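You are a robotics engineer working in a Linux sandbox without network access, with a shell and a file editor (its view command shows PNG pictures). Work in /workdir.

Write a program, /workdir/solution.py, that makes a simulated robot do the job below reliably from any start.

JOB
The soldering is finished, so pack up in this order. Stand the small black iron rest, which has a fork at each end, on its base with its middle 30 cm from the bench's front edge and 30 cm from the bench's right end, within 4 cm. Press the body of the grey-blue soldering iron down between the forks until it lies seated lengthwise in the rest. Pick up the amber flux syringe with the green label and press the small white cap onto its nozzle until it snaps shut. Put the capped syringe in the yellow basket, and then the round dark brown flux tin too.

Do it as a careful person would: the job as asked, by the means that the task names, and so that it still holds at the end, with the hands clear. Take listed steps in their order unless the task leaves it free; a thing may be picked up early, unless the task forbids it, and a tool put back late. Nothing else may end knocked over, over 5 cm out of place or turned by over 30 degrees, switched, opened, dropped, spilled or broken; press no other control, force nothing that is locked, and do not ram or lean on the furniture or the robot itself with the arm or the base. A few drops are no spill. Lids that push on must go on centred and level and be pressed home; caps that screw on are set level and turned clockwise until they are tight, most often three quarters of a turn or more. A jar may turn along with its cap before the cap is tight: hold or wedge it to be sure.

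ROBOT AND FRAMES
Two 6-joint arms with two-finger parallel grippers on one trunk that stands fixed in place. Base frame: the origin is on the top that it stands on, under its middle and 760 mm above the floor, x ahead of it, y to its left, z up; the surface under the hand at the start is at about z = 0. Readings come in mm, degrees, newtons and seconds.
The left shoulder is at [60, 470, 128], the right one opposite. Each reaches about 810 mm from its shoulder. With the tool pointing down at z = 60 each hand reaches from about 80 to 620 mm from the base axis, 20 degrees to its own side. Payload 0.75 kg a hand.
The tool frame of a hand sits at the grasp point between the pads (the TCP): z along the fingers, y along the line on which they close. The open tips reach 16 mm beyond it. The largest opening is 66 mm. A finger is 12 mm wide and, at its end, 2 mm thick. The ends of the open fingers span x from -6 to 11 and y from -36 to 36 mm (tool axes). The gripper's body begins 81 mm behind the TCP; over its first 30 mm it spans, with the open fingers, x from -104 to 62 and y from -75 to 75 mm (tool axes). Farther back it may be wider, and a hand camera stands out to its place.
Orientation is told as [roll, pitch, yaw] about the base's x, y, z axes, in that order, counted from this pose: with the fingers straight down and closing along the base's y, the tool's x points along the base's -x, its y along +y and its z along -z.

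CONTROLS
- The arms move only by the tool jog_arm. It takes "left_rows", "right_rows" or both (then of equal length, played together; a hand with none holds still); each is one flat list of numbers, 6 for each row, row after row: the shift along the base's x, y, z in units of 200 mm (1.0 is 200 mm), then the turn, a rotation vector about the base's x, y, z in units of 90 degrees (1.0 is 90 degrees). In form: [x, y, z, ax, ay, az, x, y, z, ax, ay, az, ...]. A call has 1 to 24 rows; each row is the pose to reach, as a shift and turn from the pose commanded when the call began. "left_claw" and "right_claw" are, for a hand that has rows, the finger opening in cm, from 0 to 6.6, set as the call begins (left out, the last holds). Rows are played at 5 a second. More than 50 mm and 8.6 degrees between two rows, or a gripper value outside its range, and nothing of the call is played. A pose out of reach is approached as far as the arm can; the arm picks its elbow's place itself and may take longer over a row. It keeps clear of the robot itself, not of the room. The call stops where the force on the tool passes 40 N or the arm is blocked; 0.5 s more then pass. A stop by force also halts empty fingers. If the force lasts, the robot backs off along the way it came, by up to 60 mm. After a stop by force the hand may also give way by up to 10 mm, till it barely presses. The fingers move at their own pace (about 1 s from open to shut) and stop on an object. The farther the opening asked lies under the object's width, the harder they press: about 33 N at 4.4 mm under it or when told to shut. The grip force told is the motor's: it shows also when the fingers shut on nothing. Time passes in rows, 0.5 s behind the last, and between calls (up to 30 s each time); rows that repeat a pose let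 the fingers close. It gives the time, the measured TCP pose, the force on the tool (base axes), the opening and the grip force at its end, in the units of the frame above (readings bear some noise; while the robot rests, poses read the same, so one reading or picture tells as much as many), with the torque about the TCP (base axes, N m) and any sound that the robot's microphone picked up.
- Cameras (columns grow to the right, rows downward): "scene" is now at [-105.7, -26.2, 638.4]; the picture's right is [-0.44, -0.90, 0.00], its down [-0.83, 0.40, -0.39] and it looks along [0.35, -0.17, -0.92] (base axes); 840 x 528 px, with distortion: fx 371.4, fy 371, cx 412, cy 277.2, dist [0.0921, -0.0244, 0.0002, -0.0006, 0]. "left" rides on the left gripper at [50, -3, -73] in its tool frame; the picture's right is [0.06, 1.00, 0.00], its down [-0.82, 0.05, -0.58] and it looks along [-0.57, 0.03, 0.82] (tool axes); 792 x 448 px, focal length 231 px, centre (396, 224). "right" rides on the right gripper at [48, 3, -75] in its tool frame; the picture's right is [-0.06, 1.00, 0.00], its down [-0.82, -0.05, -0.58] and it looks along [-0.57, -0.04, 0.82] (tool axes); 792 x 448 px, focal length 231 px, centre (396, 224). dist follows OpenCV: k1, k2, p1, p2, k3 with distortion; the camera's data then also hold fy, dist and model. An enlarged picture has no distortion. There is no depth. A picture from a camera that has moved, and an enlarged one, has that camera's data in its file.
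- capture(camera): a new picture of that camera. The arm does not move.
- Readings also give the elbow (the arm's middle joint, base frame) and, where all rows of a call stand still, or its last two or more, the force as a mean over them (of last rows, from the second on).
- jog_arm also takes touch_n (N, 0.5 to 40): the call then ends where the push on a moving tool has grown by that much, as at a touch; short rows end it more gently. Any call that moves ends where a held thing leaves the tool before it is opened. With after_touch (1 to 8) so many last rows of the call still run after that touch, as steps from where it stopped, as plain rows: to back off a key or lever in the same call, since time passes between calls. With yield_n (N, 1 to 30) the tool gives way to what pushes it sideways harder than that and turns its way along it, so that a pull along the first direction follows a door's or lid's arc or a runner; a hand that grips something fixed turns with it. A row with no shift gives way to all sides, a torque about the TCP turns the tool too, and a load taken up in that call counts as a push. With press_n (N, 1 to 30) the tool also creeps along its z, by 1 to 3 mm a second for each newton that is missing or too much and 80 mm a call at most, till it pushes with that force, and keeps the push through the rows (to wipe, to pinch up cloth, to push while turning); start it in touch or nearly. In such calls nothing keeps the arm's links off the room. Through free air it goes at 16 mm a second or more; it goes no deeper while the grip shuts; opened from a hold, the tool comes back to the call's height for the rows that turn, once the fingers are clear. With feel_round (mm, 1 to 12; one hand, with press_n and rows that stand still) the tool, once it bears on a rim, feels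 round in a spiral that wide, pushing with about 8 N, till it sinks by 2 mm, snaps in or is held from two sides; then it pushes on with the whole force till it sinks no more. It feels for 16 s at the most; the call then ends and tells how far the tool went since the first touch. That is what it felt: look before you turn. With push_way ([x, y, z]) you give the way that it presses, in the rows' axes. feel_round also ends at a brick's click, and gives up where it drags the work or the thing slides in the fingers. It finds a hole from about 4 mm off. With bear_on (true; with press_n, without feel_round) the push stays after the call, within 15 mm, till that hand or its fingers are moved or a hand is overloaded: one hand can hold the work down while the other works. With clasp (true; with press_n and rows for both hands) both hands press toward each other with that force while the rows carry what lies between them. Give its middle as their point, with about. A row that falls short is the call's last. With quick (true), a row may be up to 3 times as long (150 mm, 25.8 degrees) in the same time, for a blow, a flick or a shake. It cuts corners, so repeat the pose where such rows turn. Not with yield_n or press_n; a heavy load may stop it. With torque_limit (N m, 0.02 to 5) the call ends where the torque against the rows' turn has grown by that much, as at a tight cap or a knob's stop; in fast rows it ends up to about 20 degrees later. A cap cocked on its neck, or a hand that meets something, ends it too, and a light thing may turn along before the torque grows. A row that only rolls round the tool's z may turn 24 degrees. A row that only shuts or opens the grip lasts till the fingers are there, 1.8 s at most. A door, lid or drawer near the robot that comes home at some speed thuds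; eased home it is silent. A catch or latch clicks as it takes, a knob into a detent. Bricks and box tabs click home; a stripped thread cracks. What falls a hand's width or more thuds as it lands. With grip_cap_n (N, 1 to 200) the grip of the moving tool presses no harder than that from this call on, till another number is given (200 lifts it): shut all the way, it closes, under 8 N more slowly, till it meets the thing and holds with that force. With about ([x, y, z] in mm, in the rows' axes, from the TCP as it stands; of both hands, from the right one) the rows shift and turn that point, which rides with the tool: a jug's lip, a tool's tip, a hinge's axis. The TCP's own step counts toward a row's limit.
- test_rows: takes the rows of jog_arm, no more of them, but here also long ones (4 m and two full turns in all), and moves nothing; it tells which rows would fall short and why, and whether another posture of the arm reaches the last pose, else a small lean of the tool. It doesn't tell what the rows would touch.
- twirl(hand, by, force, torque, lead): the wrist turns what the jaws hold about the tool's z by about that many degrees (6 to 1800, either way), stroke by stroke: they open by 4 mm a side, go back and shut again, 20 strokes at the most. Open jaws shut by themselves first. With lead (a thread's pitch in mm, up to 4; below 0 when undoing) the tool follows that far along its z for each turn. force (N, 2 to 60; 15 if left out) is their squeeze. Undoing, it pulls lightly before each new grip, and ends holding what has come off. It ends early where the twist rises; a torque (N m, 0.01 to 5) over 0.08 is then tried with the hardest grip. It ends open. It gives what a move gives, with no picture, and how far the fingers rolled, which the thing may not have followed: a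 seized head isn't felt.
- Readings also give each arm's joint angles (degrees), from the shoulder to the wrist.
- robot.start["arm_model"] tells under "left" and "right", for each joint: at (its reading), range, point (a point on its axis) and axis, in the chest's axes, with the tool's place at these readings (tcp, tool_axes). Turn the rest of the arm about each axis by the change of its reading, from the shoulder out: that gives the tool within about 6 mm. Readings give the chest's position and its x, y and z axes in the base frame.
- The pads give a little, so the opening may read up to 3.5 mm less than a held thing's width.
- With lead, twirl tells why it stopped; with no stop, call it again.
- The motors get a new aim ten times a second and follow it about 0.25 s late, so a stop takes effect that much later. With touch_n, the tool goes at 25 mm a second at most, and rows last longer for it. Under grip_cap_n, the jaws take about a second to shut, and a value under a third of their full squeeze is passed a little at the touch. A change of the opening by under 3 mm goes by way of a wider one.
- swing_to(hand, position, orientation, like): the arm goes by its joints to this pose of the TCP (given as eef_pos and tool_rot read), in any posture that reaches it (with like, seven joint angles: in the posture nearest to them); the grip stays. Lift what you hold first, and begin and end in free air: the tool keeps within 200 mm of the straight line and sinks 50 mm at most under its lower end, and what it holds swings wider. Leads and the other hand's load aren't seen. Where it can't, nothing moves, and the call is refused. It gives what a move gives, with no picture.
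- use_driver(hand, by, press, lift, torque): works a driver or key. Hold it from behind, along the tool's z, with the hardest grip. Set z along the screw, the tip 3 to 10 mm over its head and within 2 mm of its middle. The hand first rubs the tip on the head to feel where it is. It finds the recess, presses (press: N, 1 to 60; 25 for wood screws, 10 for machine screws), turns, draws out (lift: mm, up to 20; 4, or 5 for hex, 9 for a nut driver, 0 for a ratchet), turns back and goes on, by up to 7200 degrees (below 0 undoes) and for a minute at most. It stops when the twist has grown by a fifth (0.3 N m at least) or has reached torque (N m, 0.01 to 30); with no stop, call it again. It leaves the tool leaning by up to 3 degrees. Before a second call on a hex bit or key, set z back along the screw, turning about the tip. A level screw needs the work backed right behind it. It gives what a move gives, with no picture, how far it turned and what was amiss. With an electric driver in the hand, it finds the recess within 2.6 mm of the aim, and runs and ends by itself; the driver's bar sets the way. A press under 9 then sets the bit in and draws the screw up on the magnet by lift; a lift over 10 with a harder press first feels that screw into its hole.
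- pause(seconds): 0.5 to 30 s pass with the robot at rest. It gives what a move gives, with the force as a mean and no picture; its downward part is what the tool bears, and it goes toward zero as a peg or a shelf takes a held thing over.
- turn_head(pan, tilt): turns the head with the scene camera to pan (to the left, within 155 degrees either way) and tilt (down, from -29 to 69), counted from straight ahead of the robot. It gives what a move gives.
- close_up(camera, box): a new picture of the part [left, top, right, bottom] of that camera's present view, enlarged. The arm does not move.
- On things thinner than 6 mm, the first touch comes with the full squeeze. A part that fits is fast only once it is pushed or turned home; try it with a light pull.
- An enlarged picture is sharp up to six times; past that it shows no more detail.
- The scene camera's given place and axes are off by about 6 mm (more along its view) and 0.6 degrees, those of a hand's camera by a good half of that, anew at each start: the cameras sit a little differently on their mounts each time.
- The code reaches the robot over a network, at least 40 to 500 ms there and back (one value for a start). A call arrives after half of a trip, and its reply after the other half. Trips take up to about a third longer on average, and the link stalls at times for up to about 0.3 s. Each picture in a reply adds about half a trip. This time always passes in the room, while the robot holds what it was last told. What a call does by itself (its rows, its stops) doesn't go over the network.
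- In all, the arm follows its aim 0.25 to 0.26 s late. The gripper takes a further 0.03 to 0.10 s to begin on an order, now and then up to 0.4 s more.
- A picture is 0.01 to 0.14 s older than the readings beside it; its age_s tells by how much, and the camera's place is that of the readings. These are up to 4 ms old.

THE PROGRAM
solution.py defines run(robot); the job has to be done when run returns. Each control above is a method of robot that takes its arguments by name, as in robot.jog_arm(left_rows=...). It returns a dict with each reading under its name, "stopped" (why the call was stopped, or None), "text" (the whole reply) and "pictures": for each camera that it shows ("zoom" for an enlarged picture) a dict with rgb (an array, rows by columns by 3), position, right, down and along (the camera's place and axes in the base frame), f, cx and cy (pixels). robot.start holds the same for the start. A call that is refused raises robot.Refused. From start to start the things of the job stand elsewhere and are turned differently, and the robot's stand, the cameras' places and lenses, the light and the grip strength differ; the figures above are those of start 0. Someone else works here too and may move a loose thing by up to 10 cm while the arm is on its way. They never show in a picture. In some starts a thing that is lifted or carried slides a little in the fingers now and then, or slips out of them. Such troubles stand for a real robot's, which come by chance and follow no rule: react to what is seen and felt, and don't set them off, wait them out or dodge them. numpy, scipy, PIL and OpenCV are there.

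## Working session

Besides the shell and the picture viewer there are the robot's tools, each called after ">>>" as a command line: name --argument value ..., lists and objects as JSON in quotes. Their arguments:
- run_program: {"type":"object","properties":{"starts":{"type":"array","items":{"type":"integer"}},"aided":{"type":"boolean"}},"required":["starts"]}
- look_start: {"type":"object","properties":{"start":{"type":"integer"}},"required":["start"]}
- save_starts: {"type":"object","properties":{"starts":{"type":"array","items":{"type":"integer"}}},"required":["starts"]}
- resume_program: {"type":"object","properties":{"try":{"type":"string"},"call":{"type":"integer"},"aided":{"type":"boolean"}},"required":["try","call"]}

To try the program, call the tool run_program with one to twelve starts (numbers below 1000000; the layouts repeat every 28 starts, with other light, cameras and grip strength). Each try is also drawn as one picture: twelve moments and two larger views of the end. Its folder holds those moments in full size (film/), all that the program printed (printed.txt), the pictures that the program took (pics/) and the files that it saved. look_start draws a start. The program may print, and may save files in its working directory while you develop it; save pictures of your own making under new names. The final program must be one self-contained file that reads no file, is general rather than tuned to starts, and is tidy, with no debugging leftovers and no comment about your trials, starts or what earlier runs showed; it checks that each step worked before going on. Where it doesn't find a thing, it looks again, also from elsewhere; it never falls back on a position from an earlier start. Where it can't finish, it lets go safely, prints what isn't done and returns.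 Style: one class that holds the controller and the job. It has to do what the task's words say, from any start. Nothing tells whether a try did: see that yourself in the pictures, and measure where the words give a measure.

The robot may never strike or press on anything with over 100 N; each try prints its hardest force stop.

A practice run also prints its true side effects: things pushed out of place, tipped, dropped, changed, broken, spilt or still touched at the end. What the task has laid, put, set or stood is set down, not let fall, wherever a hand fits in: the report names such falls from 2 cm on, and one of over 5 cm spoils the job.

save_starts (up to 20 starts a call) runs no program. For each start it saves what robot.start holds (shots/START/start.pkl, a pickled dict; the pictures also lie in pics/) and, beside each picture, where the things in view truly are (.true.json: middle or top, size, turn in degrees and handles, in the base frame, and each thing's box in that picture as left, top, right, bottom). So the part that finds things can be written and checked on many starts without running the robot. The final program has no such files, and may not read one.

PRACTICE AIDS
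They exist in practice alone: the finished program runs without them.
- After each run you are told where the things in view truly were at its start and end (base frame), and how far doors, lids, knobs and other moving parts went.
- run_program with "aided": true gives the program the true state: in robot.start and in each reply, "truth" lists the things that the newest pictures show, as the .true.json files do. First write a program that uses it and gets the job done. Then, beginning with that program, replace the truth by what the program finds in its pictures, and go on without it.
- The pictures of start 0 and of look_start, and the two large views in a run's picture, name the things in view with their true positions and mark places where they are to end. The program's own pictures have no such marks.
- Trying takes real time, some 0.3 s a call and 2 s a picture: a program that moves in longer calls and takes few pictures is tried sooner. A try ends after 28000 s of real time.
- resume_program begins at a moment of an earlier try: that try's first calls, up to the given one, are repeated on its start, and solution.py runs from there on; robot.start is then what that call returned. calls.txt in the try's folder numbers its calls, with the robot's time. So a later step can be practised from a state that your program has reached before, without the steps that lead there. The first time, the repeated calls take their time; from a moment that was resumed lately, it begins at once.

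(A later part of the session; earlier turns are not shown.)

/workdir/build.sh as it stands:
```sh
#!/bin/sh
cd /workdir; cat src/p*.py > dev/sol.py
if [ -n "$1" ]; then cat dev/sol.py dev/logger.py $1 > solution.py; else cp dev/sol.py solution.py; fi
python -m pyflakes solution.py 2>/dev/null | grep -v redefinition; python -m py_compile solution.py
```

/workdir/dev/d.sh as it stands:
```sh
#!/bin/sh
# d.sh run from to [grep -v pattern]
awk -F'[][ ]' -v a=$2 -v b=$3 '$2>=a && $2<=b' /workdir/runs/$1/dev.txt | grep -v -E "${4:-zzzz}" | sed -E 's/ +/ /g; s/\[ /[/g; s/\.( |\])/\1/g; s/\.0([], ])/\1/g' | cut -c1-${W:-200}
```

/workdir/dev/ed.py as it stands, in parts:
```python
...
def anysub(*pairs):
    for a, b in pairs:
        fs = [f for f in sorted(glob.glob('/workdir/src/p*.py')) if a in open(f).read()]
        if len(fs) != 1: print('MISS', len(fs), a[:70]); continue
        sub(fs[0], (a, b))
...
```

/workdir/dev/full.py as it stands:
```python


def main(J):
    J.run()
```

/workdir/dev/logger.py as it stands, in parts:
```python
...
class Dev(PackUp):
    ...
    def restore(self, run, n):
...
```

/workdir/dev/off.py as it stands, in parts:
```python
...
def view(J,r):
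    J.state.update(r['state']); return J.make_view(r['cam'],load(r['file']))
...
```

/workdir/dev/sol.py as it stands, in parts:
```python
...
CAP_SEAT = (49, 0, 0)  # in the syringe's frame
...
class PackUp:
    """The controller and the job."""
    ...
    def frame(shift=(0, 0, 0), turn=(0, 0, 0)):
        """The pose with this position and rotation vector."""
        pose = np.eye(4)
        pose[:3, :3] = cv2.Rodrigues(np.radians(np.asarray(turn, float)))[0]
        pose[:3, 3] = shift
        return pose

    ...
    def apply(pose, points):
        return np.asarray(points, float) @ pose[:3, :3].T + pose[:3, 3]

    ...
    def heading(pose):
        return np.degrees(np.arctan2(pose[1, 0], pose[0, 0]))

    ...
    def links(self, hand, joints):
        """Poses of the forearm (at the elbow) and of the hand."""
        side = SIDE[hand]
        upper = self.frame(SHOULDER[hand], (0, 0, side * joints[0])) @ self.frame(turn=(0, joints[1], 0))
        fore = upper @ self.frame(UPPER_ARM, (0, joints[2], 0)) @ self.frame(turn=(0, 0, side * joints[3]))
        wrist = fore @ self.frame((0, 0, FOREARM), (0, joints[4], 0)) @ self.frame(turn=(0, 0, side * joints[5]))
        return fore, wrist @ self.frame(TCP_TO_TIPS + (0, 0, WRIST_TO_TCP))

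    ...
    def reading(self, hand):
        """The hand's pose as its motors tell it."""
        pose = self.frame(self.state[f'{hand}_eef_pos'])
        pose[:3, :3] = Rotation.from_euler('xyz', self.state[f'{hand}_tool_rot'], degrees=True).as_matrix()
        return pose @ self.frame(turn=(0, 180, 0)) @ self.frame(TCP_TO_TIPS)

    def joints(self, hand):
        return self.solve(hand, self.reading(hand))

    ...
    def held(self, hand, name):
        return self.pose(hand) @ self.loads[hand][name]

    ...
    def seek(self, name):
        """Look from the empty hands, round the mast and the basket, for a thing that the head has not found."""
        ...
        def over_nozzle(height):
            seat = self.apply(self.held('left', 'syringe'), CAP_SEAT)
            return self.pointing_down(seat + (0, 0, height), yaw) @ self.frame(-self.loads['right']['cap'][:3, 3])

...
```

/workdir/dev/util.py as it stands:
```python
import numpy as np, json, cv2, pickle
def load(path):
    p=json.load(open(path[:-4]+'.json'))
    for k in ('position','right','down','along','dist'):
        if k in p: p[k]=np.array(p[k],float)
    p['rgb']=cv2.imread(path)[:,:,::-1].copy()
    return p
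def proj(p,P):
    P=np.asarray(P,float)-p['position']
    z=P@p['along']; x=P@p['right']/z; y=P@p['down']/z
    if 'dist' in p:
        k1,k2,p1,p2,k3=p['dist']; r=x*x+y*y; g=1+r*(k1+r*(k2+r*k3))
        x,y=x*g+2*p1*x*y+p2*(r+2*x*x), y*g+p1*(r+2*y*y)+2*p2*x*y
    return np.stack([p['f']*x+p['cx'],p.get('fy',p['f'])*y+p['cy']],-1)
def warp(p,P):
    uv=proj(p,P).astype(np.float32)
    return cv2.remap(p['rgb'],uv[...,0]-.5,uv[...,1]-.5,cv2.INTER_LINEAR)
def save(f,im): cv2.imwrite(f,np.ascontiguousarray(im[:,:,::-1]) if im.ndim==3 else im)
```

```bash
cd /workdir; cut -c1-170 $(ls -d runs/* | tail -1)/dev.txt
```

```text
[1 t314] travel right [  91.4 -221.4  119.3] rpy[-180.     0.  -119.4] q [ 83. -17. 126.   0.  71.  22.] left [ 0.4 -0.9 -1.4 -0.4  0.  -0.1]
[2 t314] in_reach [  91.4 -221.4   82.4] rpy[-180.     0.  -119.4] True [1, 1, 1, 1, 0, 0]
[3 t318]   slide right [  0.   -0.1 -21.4] left [ 0.6 -1.2 -1.6 -0.5  0.   0.2] F [-1.6, 1.6, 7.1] 
[4 t320]   slide right [ 0.6 -1.2 -1.6] left [-0.3  1.8  0.6  0.3 -0.2 -0.4] F [-1.4, 0.7, 4.2] 
[8 t320]   fit over nozzle syringe q (0.67,) at [  92. -221.   45.] moved [ 1.2  1.4  1.8  0.1 -0.   0. ]
[8 t320]   fit over nozzle cap q (0.76, 0.79, 0.74) at [  91. -225.  103.] moved [-0.9 -1.5  2.4  0.   0.   0. ]
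[9 t324]   slide right [ 1.8  4.8 -5.6] left [-0.4  2.2  1.2  0.7  0.2  0.1] F [-0.4, -1.4, 5.9] 
[10 t326]   slide right [-0.4  2.2  1.2] left [-0.9 -1.3 -0.2 -0.5  0.1 -0. ] F [-0.7, 1.3, -6.6] 
[11 t327]   slide right [-0.9 -1.3 -0.2] left [-1.2 -1.7 -0.7 -0.5 -0.   0.1] F [-1.5, -3.0, -3.3] 
[12 t329]   slide right [-1.2 -1.7 -0.7] left [-1.2  0.3 -0.4  0.1  0.2  0.2] F [1.8, 1.6, 3.6] 
[13 t331]   slide right [-1.2  0.4 -4.5] left [ 0.5  0.7 -1.8  0.1  0.3  0.3] F [2.1, 1.2, 9.1] 
[14 t344] jog_arm TEXT ["right hand out of reach, approached as far as the arm can: row 1, 2, 3, 4, 5, 6 (row 1: the arm would meet the robot's body; short by 0.0 mm and 
[15 t346] in_reach [  92.4 -218.3   75.1] rpy[-180.     0.  -119.4] False [1, 1, 1, 0, 0, 0]
[15 t346] in_reach [  92.4 -218.3   75.1] rpy[ 180.     0.  -104.4] True [1, 1, 1, 0, 0, 0]
[16 t350]   slide right [-0.6  0.2  7. ] left [ 1.2 -4.1 -3.3 -0.7 -0.7  0.2] F [-1.0, 2.5, -9.6] 
[17 t352]   slide right [ 1.2 -4.1 -3.3] left [-0.4 -0.7 -1.  -0.4  0.1  0.3] F [2.7, 11.6, 0.9] 
[21 t352]   fit over nozzle syringe q (0.64,) at [  92. -221.   44.] moved [-0.6 -0.2  0.2 -0.1  0.   0. ]
[21 t352]   fit over nozzle cap q (0.71, 0.8, 0.82) at [  92. -220.  104.] moved [ 0.1 -0.   0.6  0.   0.   0. ]
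[22 t356]   slide right [ 0.  -1.  -7.2] left [-0.  -0.2 -0.2 -0.4 -0.2  0.3] F [-1.0, 1.0, 6.3] 
[23 t358]   slide right [-0.1 -0.5 -4.3] left [-0.1 -0.9 -1.9 -0.3 -0.2  0.1] F [-1.2, 2.0, 8.4] 
[24 t368] jog_arm TEXT ["right hand out of reach, approached as far as the arm can: row 1, 2, 3, 4, 5, 6 (row 1: the arm would meet the robot's body; short by 0.0 mm and 
[26 t372] claw right 33 -> 33.5 0.1 at [  91.  -216.2   88.2]
[27 t374]   slide right [ 0.  0. 45.] left [-1.  -5.2  0.5 -0.  -0.1 -0.5] F [-0.3, 2.1, -8.4] 
[27 t374] cpu 4.656929304
```

```bash
cd /workdir; grep -l "right hand out of reach.*row 1, 2, 3, 4, 5, 6 (row 1: the arm would meet the robot's body" runs/0[23]*/dev.txt; cat > dev/t99.py <<'EOF'
from off import *
out=[]
for run in sorted(glob.glob('/workdir/runs/02[59]_*')+glob.glob('/workdir/runs/03[248]_*')):
    log=pickle.load(open(run+'/log.pkl','rb'))
    ns=[i for i,l in enumerate(log) if l['kw'].get('feel_round')]
    if not ns: continue
    n=ns[0]-1
    J=PackUp.__new__(PackUp); J.state=log[n]['state']; J.__dict__.update(log[n+1]['mind'])
    seat=J.apply(J.held('left','syringe'),CAP_SEAT); above=J.held('right','cap')[2,3]-seat[2]
    R=J.reading('right'); L=J.reading('left'); d=(inv(J.frame(L[:3,3],(0,0,J.heading(R))))@R)[:3,3]-(0,0,above)
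    cmd=J.links('right',J.joints('right')+J.lead['right'])[1][2,3]-R[2,3]
    out.append((d[2],run[-12:],d.round(1),round(cmd,1),round(above,1)))
out.sort(key=lambda o:o[0])
for o in out[:8]: print(*o[1:])
print(np.percentile([o[0] for o in out],[10,25,50,75,90]),np.percentile([o[3] for o in out],[0,10,50,90]))
EOF
python dev/t99.py
```

```text
runs/027_start36/dev.txt
runs/027_start50/dev.txt
runs/038_start154/dev.txt
runs/039_start154/dev.txt
/025_start75 [  0.8 -17.   -4.2] 1.1 1.9
038_start159 [  3.4 -17.6  -2.3] 1.9 1.5
034_start112 [-4.9 -2.5  4.8] -4.0 1.9
/029_start84 [-3.1 -2.3  4.8] -5.2 1.6
034_start111 [ 4.6 -9.2  8.9] -4.2 1.5
/025_start77 [ 2.8 -6.8  9. ] -1.7 0.5
/025_start83 [ 4.5 -8.7  9.9] -4.3 1.6
034_start118 [-5.6 -6.9 14.2] 0.1 1.2
[ 9.03 18.98 23.3  29.66 32.92] [-6.1  -4.31 -3.25  0.47]
```

```bash
cd /workdir; cat > dev/x.py <<'EOF'
from ed import *
anysub(("""        for depth in (7, 12) if self.cap_fell else (7, 12, 12, 12):
            home = over_nozzle(-depth)
""","""        for attempt in range(2 if self.cap_fell else 4):
            home = over_nozzle(-15 - 4 * attempt)  # where the soft arm is commanded to as it presses
"""))
EOF
python dev/x.py; cat > dev/e25.py <<'EOF'


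def main(J):
    t = J.state['time']
    run, n = ('038_start157', 178) if t > 300 else ('038_start166', 44)
    J.restore(run, n)
    if t > 300:
        J.run()
    else:
        J.places.pop('rest', None)
        spot = J.spot
        J.spot = lambda *a: (spot(*a), J.places.pop('rest', None))
        J.seek('rest')
EOF
./build.sh dev/e25.py
```

```text
(no output)
```

>>> resume_program --try "038_start166" --call 44

```text
start 166: the program ran to its end; ended at 144 s after 31 calls; force stops 0; side effects: none; picture: runs/040_start166/film.png
truly, at the start (base frame, mm): soldering iron rest middle [251.0, -124.0, 14.0], turned -89.0 degrees; repair bench top [244.0, 67.0, 0.0], turned -90.0 degrees; cordless soldering iron middle [16.0, -226.0, 9.0], turned 95.0 degrees; iron rest top [251.0, -130.0, 18.0], turned -89.0 degrees; flux syringe middle [71.0, -216.0, 9.0], turned -81.0 degrees; yellow basket middle [225.0, 70.0, 47.0], turned -90.0 degrees; burnt flux tin middle [-64.0, -93.0, 5.0], turned -68.0 degrees; yellow tester screwdriver middle [358.0, 421.0, 9.0], turned 40.0 degrees; blue rear housing middle [376.0, 540.0, 10.0], turned 48.0 degrees; black SIM tray middle [411.0, 430.0, 3.0], turned 118.0 degrees; green precision screwdriver middle [425.0, 371.0, 10.0], turned -6.0 degrees; yellow precision screwdriver middle [421.0, 415.0, 10.0], turned -156.0 degrees; black and silver mid-frame middle [450.0, 519.0, 5.0], turned -26.0 degrees; thin grey flex strip middle [420.0, 350.0, 3.0], turned -16.0 degrees; blue repair mat middle [449.0, 423.0, 5.0], turned -90.0 degrees; silver SIM tray middle [462.0, 387.0, 3.0], turned -134.0 degrees
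truly, at the end (base frame, mm): soldering iron rest middle [312.0, -72.0, 14.0], turned -85.0 degrees; repair bench top [244.0, 67.0, 0.0], turned -90.0 degrees; cordless soldering iron middle [16.0, -226.0, 9.0], turned 95.0 degrees; iron rest top [312.0, -78.0, 18.0], turned -85.0 degrees; flux syringe middle [71.0, -216.0, 9.0], turned -81.0 degrees; yellow basket middle [225.0, 70.0, 47.0], turned -90.0 degrees; burnt flux tin middle [-64.0, -93.0, 5.0], turned -68.0 degrees; charging board middle [230.0, -420.0, 3.0], turned -90.0 degrees; power bank button middle [314.0, -445.0, 19.0], slid to -0.0 (shut 0.0, open 2.0); yellow tester screwdriver middle [358.0, 421.0, 9.0], turned 40.0 degrees; red opened phone middle [210.0, 250.0, 4.0], turned 0.0 degrees; charger power button middle [377.0, -332.0, 25.0], slid to -0.0 (shut 0.0, open 2.0); long tweezers middle [244.0, 146.0, 98.0], turned -92.0 degrees; green precision screwdriver middle [425.0, 371.0, 10.0], turned -6.0 degrees; wireless power bank middle [395.0, -420.0, 9.0], turned -90.0 degrees; thin grey flex strip middle [420.0, 350.0, 3.0], turned -16.0 degrees
truly, parts that move: soldering iron power button slides from 0 (shut) to 2 (open) mm: -0 at the start, -0 to -0 on the way, -0 at the end; hot plate dial turns from -50 (shut) to 50 (open) degrees: -50 at the start, -50 to -50 on the way, -50 at the end; hot plate power button slides from 0 (shut) to 2 (open) mm: -0 at the start, -0 to -0 on the way, -0 at the end; charger power button slides from 0 (shut) to 2 (open) mm: -0 at the start, -0 to -0 on the way, -0 at the end; power bank button slides from 0 (shut) to 2 (open) mm: -0 at the start, -0 to -0 on the way, -0 at the end; charger lid turns from 0 (shut) to 105 (open) degrees: -0 at the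 start, -0 to -0 on the way, -0 at the end
RuntimeError: the rest cannot be found
```

>>> resume_program --try "038_start157" --call 178

```text
start 157: the program ran to its end; ended at 1118 s after 260 calls; force stops 0; side effects: none; picture: runs/041_start157/film.png
truly, at the start (base frame, mm): soldering iron rest middle [262.0, -200.0, 14.0], turned 33.0 degrees; cordless soldering iron middle [-82.0, -306.0, 9.0], turned 77.0 degrees; iron rest top [267.0, -197.0, 18.0], turned 33.0 degrees; flux syringe middle [21.0, -266.0, 9.0], turned -81.0 degrees; yellow basket middle [175.0, 20.0, 47.0], turned -90.0 degrees; burnt flux tin middle [-90.0, -126.0, 5.0], turned -91.0 degrees; battery charger plug middle [540.0, -430.0, 110.0], turned -90.0 degrees; blue rear housing middle [326.0, 490.0, 10.0], turned 48.0 degrees; charger power button middle [327.0, -382.0, 25.0], slid to -0.0 (shut 0.0, open 2.0); charger lid middle [386.0, -349.0, 33.0], turned to -0.0 degrees (shut 0.0, open 105.0); wireless power bank middle [345.0, -470.0, 9.0], turned -90.0 degrees; black and silver mid-frame middle [400.0, 469.0, 5.0], turned -26.0 degrees; power bank button middle [264.0, -495.0, 19.0], slid to -0.0 (shut 0.0, open 2.0); yellow tester screwdriver middle [308.0, 371.0, 9.0], turned 40.0 degrees; yellow precision screwdriver middle [371.0, 365.0, 10.0], turned -156.0 degrees; black SIM tray middle [361.0, 380.0, 3.0], turned 118.0 degrees
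truly, at the end (base frame, mm): soldering iron rest middle [137.0, -307.0, 14.0], turned -42.0 degrees; repair bench top [194.0, 17.0, 0.0], turned -90.0 degrees; cordless soldering iron middle [144.0, -313.0, 27.0], turned -41.0 degrees; iron rest top [142.0, -311.0, 18.0], turned -42.0 degrees; flux syringe middle [170.0, 54.0, 12.0], turned 78.0 degrees; yellow basket middle [175.0, 20.0, 47.0], turned -90.0 degrees; burnt flux tin middle [184.0, 73.0, 23.0], turned 64.0 degrees; yellow tester screwdriver middle [308.0, 371.0, 9.0], turned 40.0 degrees; charger power button middle [327.0, -382.0, 25.0], slid to -0.0 (shut 0.0, open 2.0); green precision screwdriver middle [375.0, 321.0, 10.0], turned -6.0 degrees; charger lid middle [386.0, -349.0, 33.0], turned to -0.0 degrees (shut 0.0, open 105.0); power bank button middle [264.0, -495.0, 19.0], slid to -0.0 (shut 0.0, open 2.0); charging board middle [180.0, -470.0, 3.0], turned -90.0 degrees; soldering iron power button middle [93.0, -269.0, 36.0], slid to -0.0 (shut 0.0, open 2.0); black SIM tray middle [361.0, 380.0, 3.0], turned 118.0 degrees; battery charger middle [375.0, -350.0, 14.0], turned -90.0 degrees
truly, parts that move: charger power button slides from 0 (shut) to 2 (open) mm: -0 at the start, -0 to -0 on the way, -0 at the end; charger lid turns from 0 (shut) to 105 (open) degrees: -0 at the start, -0 to -0 on the way, -0 at the end; power bank button slides from 0 (shut) to 2 (open) mm: -0 at the start, -0 to -0 on the way, -0 at the end; hot plate power button slides from 0 (shut) to 2 (open) mm: -0 at the start, -0 to -0 on the way, -0 at the end; hot plate dial turns from -50 (shut) to 50 (open) degrees: -50 at the start, -50 to -50 on the way, -50 at the end; soldering iron power button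 slides from 0 (shut) to 2 (open) mm: -0 at the start, -0 to -0 on the way, -0 at the end
Looking again, because the right arm was stopped in row 8 (right hand): the held thing left the tool; the commanded pose is now the measured one
Looking again, because the right arm was stopped in row 6 (right hand): the held thing left the tool; the commanded pose is now the measured one
```

```bash
cd /workdir; W=130 dev/d.sh 040_start166 0 100 'register|230 '; W=130 dev/d.sh 041_start157 0 400 'register|230 |slide|fit|claw'
```

```text
[1 t75] claw right 66 -> 66 0.1 at [228 -361 178.2]
[2 t79] travel right [100 -170 180] rpy[180 0 -120] q [82 -10 107 0 83 22] left [-0.7 -0.2 0.7 0 0.5 0.1]
[4 t79] fit spot True rest q (15, 0.51, 0.74, 0.57) at [194 157 0]
[5 t86] travel right [230 -360 178.2] rpy[-180 0 -147] q [33 -29 124 0 85 -0] left [0.8 0.1 -0.2 0.2 -0.2 -0.4]
[6 t87] claw right 66 -> 66 0 at [229.2 -361 178 ]
[7 t91] travel right [144.9 -170 180 ] rpy[180 0 180] q [74 -9 106 0 83 74] left [0.1 0.1 -0 0.6 0.5 0.2]
[9 t91] fit spot True rest q (6, 0.3, 0.59, 0.59) at [313 -69 0]
[10 t97] travel right [230 -360 178.2] rpy[-180 0 -147] q [33 -29 124 0 85 -0] left [0.1 -0.7 -0.5 -0.4 -0.9 0 ]
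[11 t99] claw right 66 -> 66 0.1 at [229.7 -359.5 178.5]
[12 t102] travel right [314.9 -170 180 ] rpy[180 0 180] q [49 7 87 0 86 49] left [-2.1 -0.3 1 0.3 0.6 -0.1]
[14 t102] fit spot True rest q (6, 0.52, 0.82, 0.82) at [313 -72 0]
[15 t109] travel right [230 -360 178.2] rpy[-180 0 -147] q [33 -29 124 0 85 -0] left [1.6 -1.5 -0.2 -0.7 -0.6 0.1]
[16 t110] claw left 66 -> 66 0 at [231.4 356.8 179 ]
[17 t114] travel left [100 170 180] rpy[-180 0 120] q [82 -10 107 -0 83 22] left [-1.2 1 0.9 -0.1 0.3 -0.1]
[19 t114] fit spot True rest q (12, 0, 0.51, 0.5) at [357 -96 0]
[20 t120] travel left [230 360 178.2] rpy[180 0 147] q [33 -29 124 -0 85 -0] left [0.9 -0.2 -1.4 0 -0.2 0.3]
[21 t122] claw left 66 -> 66 0 at [228.8 360.4 179.3]
[22 t125] travel left [144.9 170 180 ] rpy[180 0 180] q [74 -9 106 -0 83 74] left [-2.3 -0.7 1.9 -0.8 0.9 0 ]
[25 t125] fit spot False rest q (15, 0.37, 0.49, 0.43)
[26 t132] travel left [230 360 178.2] rpy[180 0 147] q [33 -29 124 -0 85 -0] left [0.1 1.3 -1.5 0.4 -0.9 -0.4]
[27 t134] claw left 66 -> 66 0 at [229.5 359 179.5]
[28 t137] travel left [314.9 170 180 ] rpy[180 0 180] q [49 7 87 -0 86 49] left [-0.6 -2.8 1.3 -1 0.6 0.5]
[30 t137] fit spot True rest q (12, 0.39, 0.79, 0.79) at [312 -75 0]
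[31 t144] travel left [230 360 178.2] rpy[180 0 147] q [33 -29 124 -0 85 -0] left [0.6 2.9 -0.6 0.5 -0.9 -0.5]
[31 t144] TROUBLE the rest cannot be found
[31 t144] Traceback (most recent call last):
[31 t144] cpu 17.444079845
[1 t440] travel right [40.4 -170.7 27.5] rpy[-179.5 1.1 63.1] q [93 0 127 1 53 -150] left [-0 -0.1 0.1 0.1 -0.1 -0.1]
[11 t468] travel right [230 -360 178.2] rpy[-180 0 -147] q [33 -29 124 0 85 -0] left [-0.5 -0.8 -1.5 1.1 -0.6 -0.3]
[26 t488] travel right [40 -171 46.6] rpy[-179.9 -0.1 61.7] q [94 -2 126 0 56 -148] left [1.4 2.1 2.1 1.6 -0.1 0.2]
[36 t516] travel right [-10 -193.7 26.9] rpy[179.9 1.6 -117.7] q [105 -2 131 -1 50 43] left [-0.4 0.8 -0 1.5 0.5 -0.4]
[45 t538] travel right [230 -360 178.2] rpy[-180 0 -147] q [33 -29 124 0 85 -0] left [1 -1.2 -0.5 -0.2 -1 -0 ]
[47 t545] travel right [-84.5 -319.1 47.4] rpy[180 0.3 -119.9] q [133 -19 143 -0 56 73] left [-1.5 -1.2 -0.5 -0.4 1.4 -0.2]
[59 t574] travel right [-110 -345 26.9] rpy[-180 0 105] q [144 -16 145 -0 51 -141] left [-0.9 -0.5 0.3 -0.4 -0.3 -0.4]
[63 t587] travel left [1 -175.5 48.7] rpy[-179.6 30.6 61.9] q [91 46 55 18 53 -35] left [-0.7 -0 -0.4 0.1 0.1 -0.1]
[77 t635] travel left [-110.3 -170.2 86.7] rpy[-179.5 -60 -151.7] q [90 48 60 65 56 87] left [0.4 -0.9 1.1 -0.2 -0.3 0 ]
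[87 t662] travel right [-109.7 -172.3 120.5] rpy[180 0 -151.1] q [119 -1 108 0 72 90] left [1 -0.7 0.8 1.6 -0.2 0.1]
[97 t677] jog_arm TEXT ['the right tool went since the first touch: [-0.2, 0, -1.1]', 'heard: snap', 'stopped in row 6 (right hand
[102 t693] travel right [230 -360 178.2] rpy[-180 0 -147] q [33 -29 124 0 85 -0] left [-0.2 0 1.2 -0 -0.4 -0.3]
[102 t693] deepest syringe 307 -15 [157.7 77.1 73.3] rpy[168 -20 90] [160.4 61.5 57.5]
[107 t739] travel left [127.1 77.4 187.3] rpy[168 -20 90] q [87 22 67 -14 109 -7] left [-0.2 -0.3 -0.6 0.1 -0.2 0 ]
[110 t739] deepest syringe 16 -15 [156.4 80.8 69.7] rpy[168 -10 90] [158.5 64.5 58.4]
[111 t747] travel left [125.9 81 183.7] rpy[168 -10 90] q [87 14 79 -13 97 -4] left [1 0 1.7 -0.5 -0.3 -0.1]
[119 t771] travel left [230 360 178.2] rpy[180 0 147] q [33 -29 124 -0 85 -0] left [-0.3 -1.1 0.8 -0.6 -0.4 -0.2]
[122 t776] travel left [152.7 128.7 184 ] rpy[180 20 105] q [75 -14 113 0 61 -0] left [1.5 0.2 1.5 0.3 -0.2 0 ]
[123 t776] stowed syringe [166.6 53.6 13.4] rpy[0.2 2.8 77.9]
[123 t776] yellow 2 27620 12636
[124 t791] travel left [230 360 178.2] rpy[180 0 147] q [33 -29 124 -0 85 -0] left [-0.2 -0.9 -1.7 -0.1 -0 0.1]
[127 t800] travel right [-90.9 -125.5 46.2] rpy[180 0 180] q [113 11 109 -0 60 113] left [-1.5 -0.9 -0.5 0.3 1.8 -0.1]
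[136 t819] jog_arm TEXT ['stopped in row 8 (right hand): the held thing left the tool; the commanded pose is now the measured one'
[136 t819] TROUBLE the right arm was stopped in row 8 (right hand): the held thing left the tool; the commanded pose is now the me
[141 t833] travel right [230 -360 178.2] rpy[-180 0 -147] q [33 -29 124 0 85 -0] left [0.7 -0.8 -0.4 -0 -1.6 -0 ]
[157 t864] travel right [-91.8 -125 68.2] rpy[180 0 180] q [113 9 107 -0 64 113] left [-1 -0.4 0.9 0.6 1.3 -0.5]
[160 t868] travel right [-92.1 -125.2 46.8] rpy[-180 -0.2 180 ] q [113 11 109 0 60 113] left [1.3 0.6 -0.1 0 0.2 0.5]
[171 t892] jog_arm TEXT ['stopped in row 6 (right hand): the held thing left the tool; the commanded pose is now the measured one'
[171 t892] TROUBLE the right arm was stopped in row 6 (right hand): the held thing left the tool; the commanded pose is now the me
[175 t905] travel right [230 -360 178.2] rpy[-180 0 -147] q [33 -29 124 0 85 -0] left [-0.6 0.3 1 0.1 -1.5 0.3]
[191 t936] travel right [-89.8 -122.7 68.2] rpy[180 0 0] q [114 9 106 0 65 -66] left [0.7 -1.1 0.7 0.7 -0.5 -0.4]
[194 t940] travel right [-89.5 -122.7 47.7] rpy[-179.9 -0.1 -0 ] q [114 11 108 -0 61 -66] left [-0 0.9 -0.2 0.1 -0.2 -0.1]
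[206 t968] travel right [-85 -170 70] rpy[180 -45.4 40 ] q [143 9 122 -47 70 -52] left [-0.7 0.2 -0.8 0.4 -0.1 -0 ]
[208 t976] travel left [-54.5 -143.7 112.7] rpy[-134.2 0.7 129.6] q [89 36 68 44 52 18] left [-1.5 0.8 2.5 0.1 0.6 -0.9]
[218 t1007] travel right [230 -360 178.2] rpy[-180 0 -147] q [33 -29 124 0 85 -0] left [0 -0.5 1.5 0.4 0.3 -0.1]
[218 t1007] deepest tin 307 -15 [162.3 91 59.8] rpy[-168 -10 0] [164.5 93.7 47.3]
[222 t1041] travel left [131.7 91.4 173.8] rpy[-168 -10 0] q [86 13 82 -11 97 -93] left [-0.3 0.2 -0.2 -0.1 -0.3 0.4]
[225 t1041] deepest tin 23 -15 [161 91.2 59.6] rpy[-168 -10 15] [164.8 96.2 45.5]
[226 t1048] travel left [130.5 91.8 173.6] rpy[-168 -10 15] q [84 15 79 -8 100 -80] left [1 -0.3 -0.3 -0.3 0.1 -0.1]
[235 t1074] travel left [230 360 178.2] rpy[180 0 147] q [33 -29 124 -0 85 -0] left [0.2 -0.6 1.9 -0.5 -0.4 0.3]
[238 t1079] travel left [153.6 129 184 ] rpy[180 20 105] q [75 -14 113 0 61 -0] left [0.9 0.2 1 0.1 -0.1 -0.4]
[239 t1079] yellow 2 26068 12889
[240 t1085] travel left [230 360 178.2] rpy[180 0 147] q [33 -29 124 -0 85 -0] left [-1.1 -1.2 -1.8 -0.5 -0.2 0.5]
[259 t1118] cpu 192.102002368
```

```bash
cd /workdir; cat > dev/x.py <<'EOF'
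from ed import *
anysub(("""        scores *= (self.apply(inv(self.corner), cells)[..., :2] > 0).all(-1)
""","""        steeply_seen = norm(cells - view['pose'][:3, 3], axis=-1) < 1.5 * view['pose'][2, 3]
        scores *= steeply_seen & (self.apply(inv(self.corner), cells)[..., :2] > 0).all(-1)
"""))
EOF
python dev/x.py; awk 'length>120' src/*.py; ./build.sh dev/full.py
```

```text
(no output)
```

>>> run_program --starts '[161,162,163,164,165,167,168,169,170,171,172,174]'

```text
start 161: the program ran to its end; ended at 506 s after 225 calls; force stops 0; side effects: none; picture: runs/042_start161/film.png
truly, at the start (base frame, mm): soldering iron rest middle [317.0, -93.0, 14.0], turned 63.0 degrees; cordless soldering iron middle [0.0, -248.0, 9.0], turned -122.0 degrees; iron rest top [320.0, -88.0, 18.0], turned 63.0 degrees; flux syringe middle [121.0, -166.0, 9.0], turned -81.0 degrees; yellow basket middle [275.0, 120.0, 47.0], turned -90.0 degrees; burnt flux tin middle [37.0, 106.0, 5.0], turned -52.0 degrees; power bank button middle [364.0, -395.0, 19.0], slid to -0.0 (shut 0.0, open 2.0); yellow tester screwdriver middle [408.0, 471.0, 9.0], turned 40.0 degrees; green precision screwdriver middle [475.0, 421.0, 10.0], turned -6.0 degrees; wireless power bank middle [445.0, -370.0, 9.0], turned -90.0 degrees; yellow precision screwdriver middle [471.0, 465.0, 10.0], turned -156.0 degrees; black SIM tray middle [461.0, 480.0, 3.0], turned 118.0 degrees; charger power button middle [427.0, -282.0, 25.0], slid to -0.0 (shut 0.0, open 2.0); thin grey flex strip middle [470.0, 400.0, 3.0], turned -16.0 degrees; blue rear housing middle [426.0, 590.0, 10.0], turned 48.0 degrees; charging board middle [280.0, -370.0, 3.0], turned -90.0 degrees
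truly, at the end (base frame, mm): soldering iron rest middle [237.0, -222.0, 14.0], turned 63.0 degrees; repair bench top [294.0, 117.0, 0.0], turned -90.0 degrees; cordless soldering iron middle [239.0, -217.0, 27.0], turned 63.0 degrees; iron rest top [239.0, -217.0, 18.0], turned 63.0 degrees; flux syringe middle [270.0, 155.0, 37.0], turned 168.0 degrees; yellow basket middle [275.0, 120.0, 47.0], turned -90.0 degrees; burnt flux tin middle [283.0, 192.0, 30.0], turned 178.0 degrees; soldering iron power button middle [209.0, -278.0, 36.0], slid to -0.0 (shut 0.0, open 2.0); charging board middle [280.0, -370.0, 3.0], turned -90.0 degrees; red opened phone middle [260.0, 300.0, 4.0], turned 0.0 degrees; long tweezers middle [294.0, 196.0, 98.0], turned -92.0 degrees; syringe cap middle [232.0, 163.0, 67.0], turned -102.0 degrees; yellow tester screwdriver middle [408.0, 471.0, 9.0], turned 40.0 degrees; dark rubber block middle [276.0, 116.0, 101.0], turned -87.0 degrees; blue pry tool middle [255.0, 144.0, 9.0], turned -90.0 degrees; charger power button middle [427.0, -282.0, 25.0], slid to -0.0 (shut 0.0, open 2.0)
truly, parts that move: power bank button slides from 0 (shut) to 2 (open) mm: -0 at the start, -0 to -0 on the way, -0 at the end; charger power button slides from 0 (shut) to 2 (open) mm: -0 at the start, -0 to -0 on the way, -0 at the end; soldering iron power button slides from 0 (shut) to 2 (open) mm: -0 at the start, -0 to -0 on the way, -0 at the end; hot plate dial turns from -50 (shut) to 50 (open) degrees: -50 at the start, -50 to -50 on the way, -50 at the end; charger lid turns from 0 (shut) to 105 (open) degrees: -0 at the start, -0 to -0 on the way, -0 at the end; hot plate power button slides from 0 (shut) to 2 (open) mm: -0 at the start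, -0 to -0 on the way, -0 at the end; left phone screw turns from 0 (shut) to 1080 (open) degrees: 1080 at the start, 1080 to 1080 on the way, 1080 at the end

start 162: the program ran to its end; ended at 542 s after 216 calls; force stops 0; side effects: none; picture: runs/042_start162/film.png
truly, at the start (base frame, mm): soldering iron rest middle [359.0, -136.0, 14.0], turned 21.0 degrees; repair bench top [294.0, 117.0, 0.0], turned -90.0 degrees; cordless soldering iron middle [5.0, -213.0, 9.0], turned 117.0 degrees; iron rest top [365.0, -134.0, 18.0], turned 21.0 degrees; flux syringe middle [121.0, -166.0, 9.0], turned -81.0 degrees; yellow basket middle [275.0, 120.0, 47.0], turned -90.0 degrees; burnt flux tin middle [96.0, 23.0, 5.0], turned -73.0 degrees; power bank button middle [364.0, -395.0, 19.0], slid to -0.0 (shut 0.0, open 2.0); yellow tester screwdriver middle [408.0, 471.0, 9.0], turned 40.0 degrees; green precision screwdriver middle [475.0, 421.0, 10.0], turned -6.0 degrees; yellow precision screwdriver middle [471.0, 465.0, 10.0], turned -156.0 degrees; black SIM tray middle [461.0, 480.0, 3.0], turned 118.0 degrees; wireless power bank middle [445.0, -370.0, 9.0], turned -90.0 degrees; charging board middle [280.0, -370.0, 3.0], turned -90.0 degrees; thin grey flex strip middle [470.0, 400.0, 3.0], turned -16.0 degrees; charger power button middle [427.0, -282.0, 25.0], slid to -0.0 (shut 0.0, open 2.0)
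truly, at the end (base frame, mm): soldering iron rest middle [232.0, -225.0, 14.0], turned 21.0 degrees; cordless soldering iron middle [239.0, -222.0, 27.0], turned 21.0 degrees; iron rest top [237.0, -223.0, 18.0], turned 21.0 degrees; flux syringe middle [270.0, 152.0, 37.0], turned -176.0 degrees; yellow basket middle [275.0, 120.0, 47.0], turned -90.0 degrees; burnt flux tin middle [286.0, 187.0, 30.0], turned 45.0 degrees; charging board middle [280.0, -370.0, 3.0], turned -90.0 degrees; red opened phone middle [260.0, 300.0, 4.0], turned 0.0 degrees; soldering iron power button middle [176.0, -246.0, 36.0], slid to -0.0 (shut 0.0, open 2.0); long tweezers middle [294.0, 196.0, 98.0], turned -92.0 degrees; yellow tester screwdriver middle [408.0, 471.0, 9.0], turned 40.0 degrees; dark rubber block middle [276.0, 116.0, 101.0], turned -87.0 degrees; charger power button middle [427.0, -282.0, 25.0], slid to -0.0 (shut 0.0, open 2.0); wireless power bank middle [445.0, -370.0, 9.0], turned -90.0 degrees; swab carton middle [282.0, 110.0, 49.0], turned -93.0 degrees; green precision screwdriver middle [475.0, 421.0, 10.0], turned -6.0 degrees
truly, parts that move: power bank button slides from 0 (shut) to 2 (open) mm: -0 at the start, -0 to -0 on the way, -0 at the end; charger power button slides from 0 (shut) to 2 (open) mm: -0 at the start, -0 to -0 on the way, -0 at the end; soldering iron power button slides from 0 (shut) to 2 (open) mm: -0 at the start, -0 to -0 on the way, -0 at the end; hot plate dial turns from -50 (shut) to 50 (open) degrees: -50 at the start, -50 to -50 on the way, -50 at the end; charger lid turns from 0 (shut) to 105 (open) degrees: -0 at the start, -0 to -0 on the way, -0 at the end; hot plate power button slides from 0 (shut) to 2 (open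) mm: -0 at the start, -0 to -0 on the way, -0 at the end; right phone screw turns from 0 (shut) to 1080 (open) degrees: 1080 at the start, 1080 to 1080 on the way, 1080 at the end
Looking again, because the left arm was stopped in row 19 (left hand): the held thing left the tool; the commanded pose is now the measured one

start 163: the program ran to its end; ended at 613 s after 264 calls; force stops 0; side effects: none; picture: runs/042_start163/film.png
truly, at the start (base frame, mm): soldering iron rest middle [307.0, -160.0, 14.0], turned 115.0 degrees; cordless soldering iron middle [66.0, -293.0, 9.0], turned 0.0 degrees; iron rest top [305.0, -154.0, 18.0], turned 115.0 degrees; flux syringe middle [121.0, -216.0, 9.0], turned -81.0 degrees; yellow basket middle [275.0, 70.0, 47.0], turned -90.0 degrees; burnt flux tin middle [18.0, -113.0, 5.0], turned -63.0 degrees; power bank button middle [364.0, -445.0, 19.0], slid to -0.0 (shut 0.0, open 2.0); yellow tester screwdriver middle [408.0, 421.0, 9.0], turned 40.0 degrees; blue rear housing middle [426.0, 540.0, 10.0], turned 48.0 degrees; black SIM tray middle [461.0, 430.0, 3.0], turned 118.0 degrees; yellow precision screwdriver middle [471.0, 415.0, 10.0], turned -156.0 degrees; charging board middle [280.0, -420.0, 3.0], turned -90.0 degrees; green precision screwdriver middle [475.0, 371.0, 10.0], turned -6.0 degrees; black and silver mid-frame middle [500.0, 519.0, 5.0], turned -26.0 degrees; blue repair mat middle [499.0, 423.0, 5.0], turned -90.0 degrees; wireless power bank middle [445.0, -420.0, 9.0], turned -90.0 degrees
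truly, at the end (base frame, mm): soldering iron rest middle [238.0, -270.0, 14.0], turned 114.0 degrees; repair bench top [294.0, 67.0, 0.0], turned -90.0 degrees; cordless soldering iron middle [235.0, -261.0, 27.0], turned 114.0 degrees; iron rest top [235.0, -265.0, 18.0], turned 114.0 degrees; flux syringe middle [269.0, 99.0, 36.0], turned 166.0 degrees; yellow basket middle [274.0, 70.0, 47.0], turned -90.0 degrees; burnt flux tin middle [283.0, 136.0, 30.0], turned 178.0 degrees; soldering iron power button middle [262.0, -323.0, 36.0], slid to -0.0 (shut 0.0, open 2.0); charging board middle [280.0, -420.0, 3.0], turned -90.0 degrees; red opened phone middle [260.0, 250.0, 4.0], turned 0.0 degrees; power bank button middle [364.0, -445.0, 19.0], slid to -0.0 (shut 0.0, open 2.0); yellow tester screwdriver middle [408.0, 421.0, 9.0], turned 40.0 degrees; long tweezers middle [293.0, 146.0, 98.0], turned -92.0 degrees; charger power button middle [427.0, -332.0, 25.0], slid to -0.0 (shut 0.0, open 2.0); syringe cap middle [231.0, 110.0, 66.0], turned -93.0 degrees; green precision screwdriver middle [475.0, 371.0, 10.0], turned -6.0 degrees
truly, parts that move: power bank button slides from 0 (shut) to 2 (open) mm: -0 at the start, -0 to -0 on the way, -0 at the end; charger power button slides from 0 (shut) to 2 (open) mm: -0 at the start, -0 to -0 on the way, -0 at the end; soldering iron power button slides from 0 (shut) to 2 (open) mm: -0 at the start, -0 to -0 on the way, -0 at the end; hot plate dial turns from -50 (shut) to 50 (open) degrees: -50 at the start, -50 to -50 on the way, -50 at the end; charger lid turns from 0 (shut) to 105 (open) degrees: -0 at the start, -0 to -0 on the way, -0 at the end; hot plate power button slides from 0 (shut) to 2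 (open) mm: -0 at the start, -0 to -0 on the way, -0 at the end

start 164: the program ran to its end; ended at 493 s after 225 calls; force stops 0; side effects: none; picture: runs/042_start164/film.png
truly, at the start (base frame, mm): soldering iron rest middle [317.0, -252.0, 14.0], turned -52.0 degrees; repair bench top [294.0, 67.0, 0.0], turned -90.0 degrees; cordless soldering iron middle [-4.0, -288.0, 9.0], turned 88.0 degrees; iron rest top [321.0, -257.0, 18.0], turned -52.0 degrees; flux syringe middle [121.0, -216.0, 9.0], turned -81.0 degrees; yellow basket middle [275.0, 70.0, 47.0], turned -90.0 degrees; burnt flux tin middle [88.0, -126.0, 5.0], turned -166.0 degrees; yellow tester screwdriver middle [408.0, 421.0, 9.0], turned 40.0 degrees; blue rear housing middle [426.0, 540.0, 10.0], turned 48.0 degrees; black SIM tray middle [461.0, 430.0, 3.0], turned 118.0 degrees; green precision screwdriver middle [475.0, 371.0, 10.0], turned -6.0 degrees; yellow precision screwdriver middle [471.0, 415.0, 10.0], turned -156.0 degrees; charger power button middle [427.0, -332.0, 25.0], slid to -0.0 (shut 0.0, open 2.0); power bank button middle [364.0, -445.0, 19.0], slid to -0.0 (shut 0.0, open 2.0); charging board middle [280.0, -420.0, 3.0], turned -90.0 degrees; black and silver mid-frame middle [500.0, 519.0, 5.0], turned -26.0 degrees
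truly, at the end (base frame, mm): soldering iron rest middle [235.0, -272.0, 14.0], turned -52.0 degrees; repair bench top [294.0, 67.0, 0.0], turned -90.0 degrees; cordless soldering iron middle [240.0, -279.0, 27.0], turned -52.0 degrees; iron rest top [239.0, -277.0, 18.0], turned -52.0 degrees; flux syringe middle [270.0, 92.0, 36.0], turned -165.0 degrees; yellow basket middle [275.0, 70.0, 47.0], turned -90.0 degrees; burnt flux tin middle [282.0, 129.0, 29.0], turned -180.0 degrees; soldering iron power button middle [198.0, -226.0, 36.0], slid to -0.0 (shut 0.0, open 2.0); charging board middle [280.0, -420.0, 3.0], turned -90.0 degrees; red opened phone middle [260.0, 250.0, 4.0], turned 0.0 degrees; power bank button middle [364.0, -445.0, 19.0], slid to -0.0 (shut 0.0, open 2.0); yellow tester screwdriver middle [408.0, 421.0, 9.0], turned 40.0 degrees; long tweezers middle [294.0, 146.0, 98.0], turned -92.0 degrees; charger power button middle [427.0, -332.0, 25.0], slid to -0.0 (shut 0.0, open 2.0); green precision screwdriver middle [475.0, 371.0, 10.0], turned -6.0 degrees; wireless power bank middle [445.0, -420.0, 9.0], turned -90.0 degrees
truly, parts that move: charger power button slides from 0 (shut) to 2 (open) mm: -0 at the start, -0 to -0 on the way, -0 at the end; power bank button slides from 0 (shut) to 2 (open) mm: -0 at the start, -0 to -0 on the way, -0 at the end; left phone screw turns from 0 (shut) to 1080 (open) degrees: 1080 at the start, 1080 to 1080 on the way, 1080 at the end; soldering iron power button slides from 0 (shut) to 2 (open) mm: -0 at the start, -0 to -0 on the way, -0 at the end; hot plate dial turns from -50 (shut) to 50 (open) degrees: -50 at the start, -50 to -50 on the way, -50 at the end; charger lid turns from 0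 (shut) to 105 (open) degrees: -0 at the start, -0 to -0 on the way, -0 at the end; hot plate power button slides from 0 (shut) to 2 (open) mm: -0 at the start, -0 to -0 on the way, -0 at the end

start 165: the program ran to its end; ended at 527 s after 236 calls; force stops 0; side effects: none; picture: runs/042_start165/film.png
truly, at the start (base frame, mm): soldering iron rest middle [321.0, -150.0, 14.0], turned 33.0 degrees; repair bench top [294.0, 118.0, 0.0], turned -90.0 degrees; cordless soldering iron middle [59.0, -254.0, 9.0], turned 180.0 degrees; iron rest top [326.0, -147.0, 18.0], turned 33.0 degrees; flux syringe middle [121.0, -166.0, 9.0], turned -81.0 degrees; yellow basket middle [274.0, 120.0, 47.0], turned -90.0 degrees; burnt flux tin middle [121.0, 60.0, 5.0], turned 36.0 degrees; yellow tester screwdriver middle [408.0, 471.0, 9.0], turned 40.0 degrees; green precision screwdriver middle [475.0, 421.0, 10.0], turned -6.0 degrees; power bank button middle [364.0, -395.0, 19.0], slid to -0.0 (shut 0.0, open 2.0); yellow precision screwdriver middle [471.0, 465.0, 10.0], turned -156.0 degrees; black SIM tray middle [461.0, 480.0, 3.0], turned 118.0 degrees; charging board middle [280.0, -370.0, 3.0], turned -90.0 degrees; charger power button middle [427.0, -282.0, 25.0], slid to -0.0 (shut 0.0, open 2.0); thin grey flex strip middle [470.0, 400.0, 3.0], turned -16.0 degrees; blue rear housing middle [426.0, 590.0, 10.0], turned 48.0 degrees
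truly, at the end (base frame, mm): soldering iron rest middle [238.0, -222.0, 14.0], turned 33.0 degrees; repair bench top [294.0, 118.0, 0.0], turned -90.0 degrees; cordless soldering iron middle [244.0, -219.0, 27.0], turned 32.0 degrees; iron rest top [243.0, -218.0, 18.0], turned 33.0 degrees; flux syringe middle [270.0, 146.0, 36.0], turned -165.0 degrees; yellow basket middle [274.0, 120.0, 47.0], turned -90.0 degrees; burnt flux tin middle [283.0, 189.0, 30.0], turned 6.0 degrees; soldering iron power button middle [187.0, -255.0, 36.0], slid to -0.0 (shut 0.0, open 2.0); charging board middle [280.0, -370.0, 3.0], turned -90.0 degrees; red opened phone middle [260.0, 300.0, 4.0], turned 0.0 degrees; long tweezers middle [294.0, 196.0, 98.0], turned -92.0 degrees; power bank button middle [364.0, -395.0, 19.0], slid to -0.0 (shut 0.0, open 2.0); yellow tester screwdriver middle [408.0, 471.0, 9.0], turned 40.0 degrees; syringe cap middle [232.0, 134.0, 66.0], turned 106.0 degrees; dark rubber block middle [276.0, 116.0, 101.0], turned -87.0 degrees; charger power button middle [427.0, -282.0, 25.0], slid to -0.0 (shut 0.0, open 2.0)
truly, parts that move: power bank button slides from 0 (shut) to 2 (open) mm: -0 at the start, -0 to -0 on the way, -0 at the end; charger power button slides from 0 (shut) to 2 (open) mm: -0 at the start, -0 to -0 on the way, -0 at the end; soldering iron power button slides from 0 (shut) to 2 (open) mm: -0 at the start, -0 to -0 on the way, -0 at the end; hot plate dial turns from -50 (shut) to 50 (open) degrees: -50 at the start, -50 to -50 on the way, -50 at the end; charger lid turns from 0 (shut) to 105 (open) degrees: -0 at the start, -0 to -0 on the way, -0 at the end; hot plate power button slides from 0 (shut) to 2 (open) mm: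 -0 at the start, -0 to -0 on the way, -0 at the end; left phone screw turns from 0 (shut) to 1080 (open) degrees: 1080 at the start, 1080 to 1080 on the way, 1080 at the end
Looking again, because the tin is not seen in the basket

start 167: the program ran to its end; ended at 518 s after 243 calls; force stops 0; side effects: none; picture: runs/042_start167/film.png
truly, at the start (base frame, mm): soldering iron rest middle [311.0, -137.0, 14.0], turned -74.0 degrees; cordless soldering iron middle [24.0, -286.0, 9.0], turned -85.0 degrees; iron rest top [313.0, -143.0, 18.0], turned -74.0 degrees; flux syringe middle [121.0, -166.0, 9.0], turned -81.0 degrees; yellow basket middle [275.0, 120.0, 47.0], turned -90.0 degrees; burnt flux tin middle [147.0, -69.0, 5.0], turned -67.0 degrees; yellow tester screwdriver middle [408.0, 471.0, 9.0], turned 40.0 degrees; power bank button middle [364.0, -395.0, 19.0], slid to -0.0 (shut 0.0, open 2.0); green precision screwdriver middle [475.0, 421.0, 10.0], turned -6.0 degrees; yellow precision screwdriver middle [471.0, 465.0, 10.0], turned -156.0 degrees; black SIM tray middle [461.0, 480.0, 3.0], turned 118.0 degrees; thin grey flex strip middle [470.0, 400.0, 3.0], turned -16.0 degrees; blue rear housing middle [426.0, 590.0, 10.0], turned 48.0 degrees; wireless power bank middle [445.0, -370.0, 9.0], turned -90.0 degrees; silver SIM tray middle [512.0, 437.0, 3.0], turned -134.0 degrees; blue repair mat middle [499.0, 473.0, 5.0], turned -90.0 degrees
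truly, at the end (base frame, mm): soldering iron rest middle [234.0, -219.0, 14.0], turned -75.0 degrees; repair bench top [294.0, 117.0, 0.0], turned -90.0 degrees; cordless soldering iron middle [238.0, -227.0, 27.0], turned -74.0 degrees; iron rest top [235.0, -225.0, 18.0], turned -75.0 degrees; flux syringe middle [270.0, 147.0, 16.0], turned -128.0 degrees; yellow basket middle [274.0, 120.0, 47.0], turned -90.0 degrees; burnt flux tin middle [280.0, 196.0, 29.0], turned 180.0 degrees; charging board middle [280.0, -370.0, 3.0], turned -90.0 degrees; red opened phone middle [260.0, 300.0, 4.0], turned 0.0 degrees; long tweezers middle [294.0, 196.0, 98.0], turned -91.0 degrees; soldering iron power button middle [219.0, -162.0, 36.0], slid to -0.0 (shut 0.0, open 2.0); yellow tester screwdriver middle [408.0, 471.0, 9.0], turned 40.0 degrees; dark rubber block middle [276.0, 115.0, 101.0], turned -87.0 degrees; blue pry tool middle [249.0, 146.0, 9.0], turned -91.0 degrees; charger power button middle [427.0, -282.0, 25.0], slid to -0.0 (shut 0.0, open 2.0); wireless power bank middle [445.0, -370.0, 9.0], turned -90.0 degrees
truly, parts that move: power bank button slides from 0 (shut) to 2 (open) mm: -0 at the start, -0 to -0 on the way, -0 at the end; charger power button slides from 0 (shut) to 2 (open) mm: -0 at the start, -0 to -0 on the way, -0 at the end; soldering iron power button slides from 0 (shut) to 2 (open) mm: -0 at the start, -0 to -0 on the way, -0 at the end; hot plate dial turns from -50 (shut) to 50 (open) degrees: -50 at the start, -50 to -50 on the way, -50 at the end; hot plate power button slides from 0 (shut) to 2 (open) mm: -0 at the start, -0 to -0 on the way, -0 at the end; charger lid turns from 0 (shut) to 105 (open) degrees: -0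 at the start, -0 to -0 on the way, -0 at the end
Looking again, because the rest is not where it was

start 168: the program ran to its end; ended at 527 s after 222 calls; force stops 0; side effects: none; picture: runs/042_start168/film.png
truly, at the start (base frame, mm): soldering iron rest middle [365.0, -118.0, 14.0], turned 167.0 degrees; cordless soldering iron middle [32.0, -224.0, 9.0], turned 97.0 degrees; iron rest top [359.0, -117.0, 18.0], turned 167.0 degrees; flux syringe middle [121.0, -166.0, 9.0], turned -81.0 degrees; yellow basket middle [275.0, 120.0, 47.0], turned -90.0 degrees; burnt flux tin middle [115.0, 11.0, 5.0], turned -12.0 degrees; power bank button middle [364.0, -395.0, 19.0], slid to -0.0 (shut 0.0, open 2.0); yellow tester screwdriver middle [408.0, 471.0, 9.0], turned 40.0 degrees; green precision screwdriver middle [475.0, 421.0, 10.0], turned -6.0 degrees; wireless power bank middle [445.0, -370.0, 9.0], turned -90.0 degrees; yellow precision screwdriver middle [471.0, 465.0, 10.0], turned -156.0 degrees; black SIM tray middle [461.0, 480.0, 3.0], turned 118.0 degrees; charger power button middle [427.0, -282.0, 25.0], slid to -0.0 (shut 0.0, open 2.0); thin grey flex strip middle [470.0, 400.0, 3.0], turned -16.0 degrees; blue rear housing middle [426.0, 590.0, 10.0], turned 48.0 degrees; silver SIM tray middle [512.0, 437.0, 3.0], turned -134.0 degrees
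truly, at the end (base frame, mm): soldering iron rest middle [235.0, -224.0, 14.0], turned 137.0 degrees; repair bench top [294.0, 117.0, 0.0], turned -90.0 degrees; cordless soldering iron middle [229.0, -219.0, 27.0], turned 138.0 degrees; iron rest top [231.0, -220.0, 18.0], turned 137.0 degrees; flux syringe middle [270.0, 144.0, 37.0], turned -167.0 degrees; yellow basket middle [275.0, 120.0, 47.0], turned -90.0 degrees; burnt flux tin middle [282.0, 171.0, 29.0], turned -169.0 degrees; soldering iron power button middle [279.0, -264.0, 36.0], slid to -0.0 (shut 0.0, open 2.0); red opened phone middle [260.0, 300.0, 4.0], turned 0.0 degrees; charging board middle [280.0, -370.0, 3.0], turned -90.0 degrees; long tweezers middle [294.0, 196.0, 98.0], turned -92.0 degrees; syringe cap middle [232.0, 135.0, 67.0], turned -76.0 degrees; yellow tester screwdriver middle [408.0, 471.0, 9.0], turned 40.0 degrees; dark rubber block middle [276.0, 116.0, 101.0], turned -87.0 degrees; blue pry tool middle [254.0, 144.0, 9.0], turned -89.0 degrees; charger power button middle [427.0, -282.0, 25.0], slid to -0.0 (shut 0.0, open 2.0)
truly, parts that move: power bank button slides from 0 (shut) to 2 (open) mm: -0 at the start, -0 to -0 on the way, -0 at the end; charger power button slides from 0 (shut) to 2 (open) mm: -0 at the start, -0 to -0 on the way, -0 at the end; soldering iron power button slides from 0 (shut) to 2 (open) mm: -0 at the start, -0 to -0 on the way, -0 at the end; hot plate dial turns from -50 (shut) to 50 (open) degrees: -50 at the start, -50 to -50 on the way, -50 at the end; hot plate power button slides from 0 (shut) to 2 (open) mm: -0 at the start, -0 to -0 on the way, -0 at the end; charger lid turns from 0 (shut) to 105 (open) degrees: -0 at the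 start, -0 to -0 on the way, -0 at the end; right phone screw turns from 0 (shut) to 1080 (open) degrees: 1080 at the start, 1080 to 1080 on the way, 1080 at the end

start 169: the program ran to its end; ended at 483 s after 226 calls; force stops 0; side effects: none; picture: runs/042_start169/film.png
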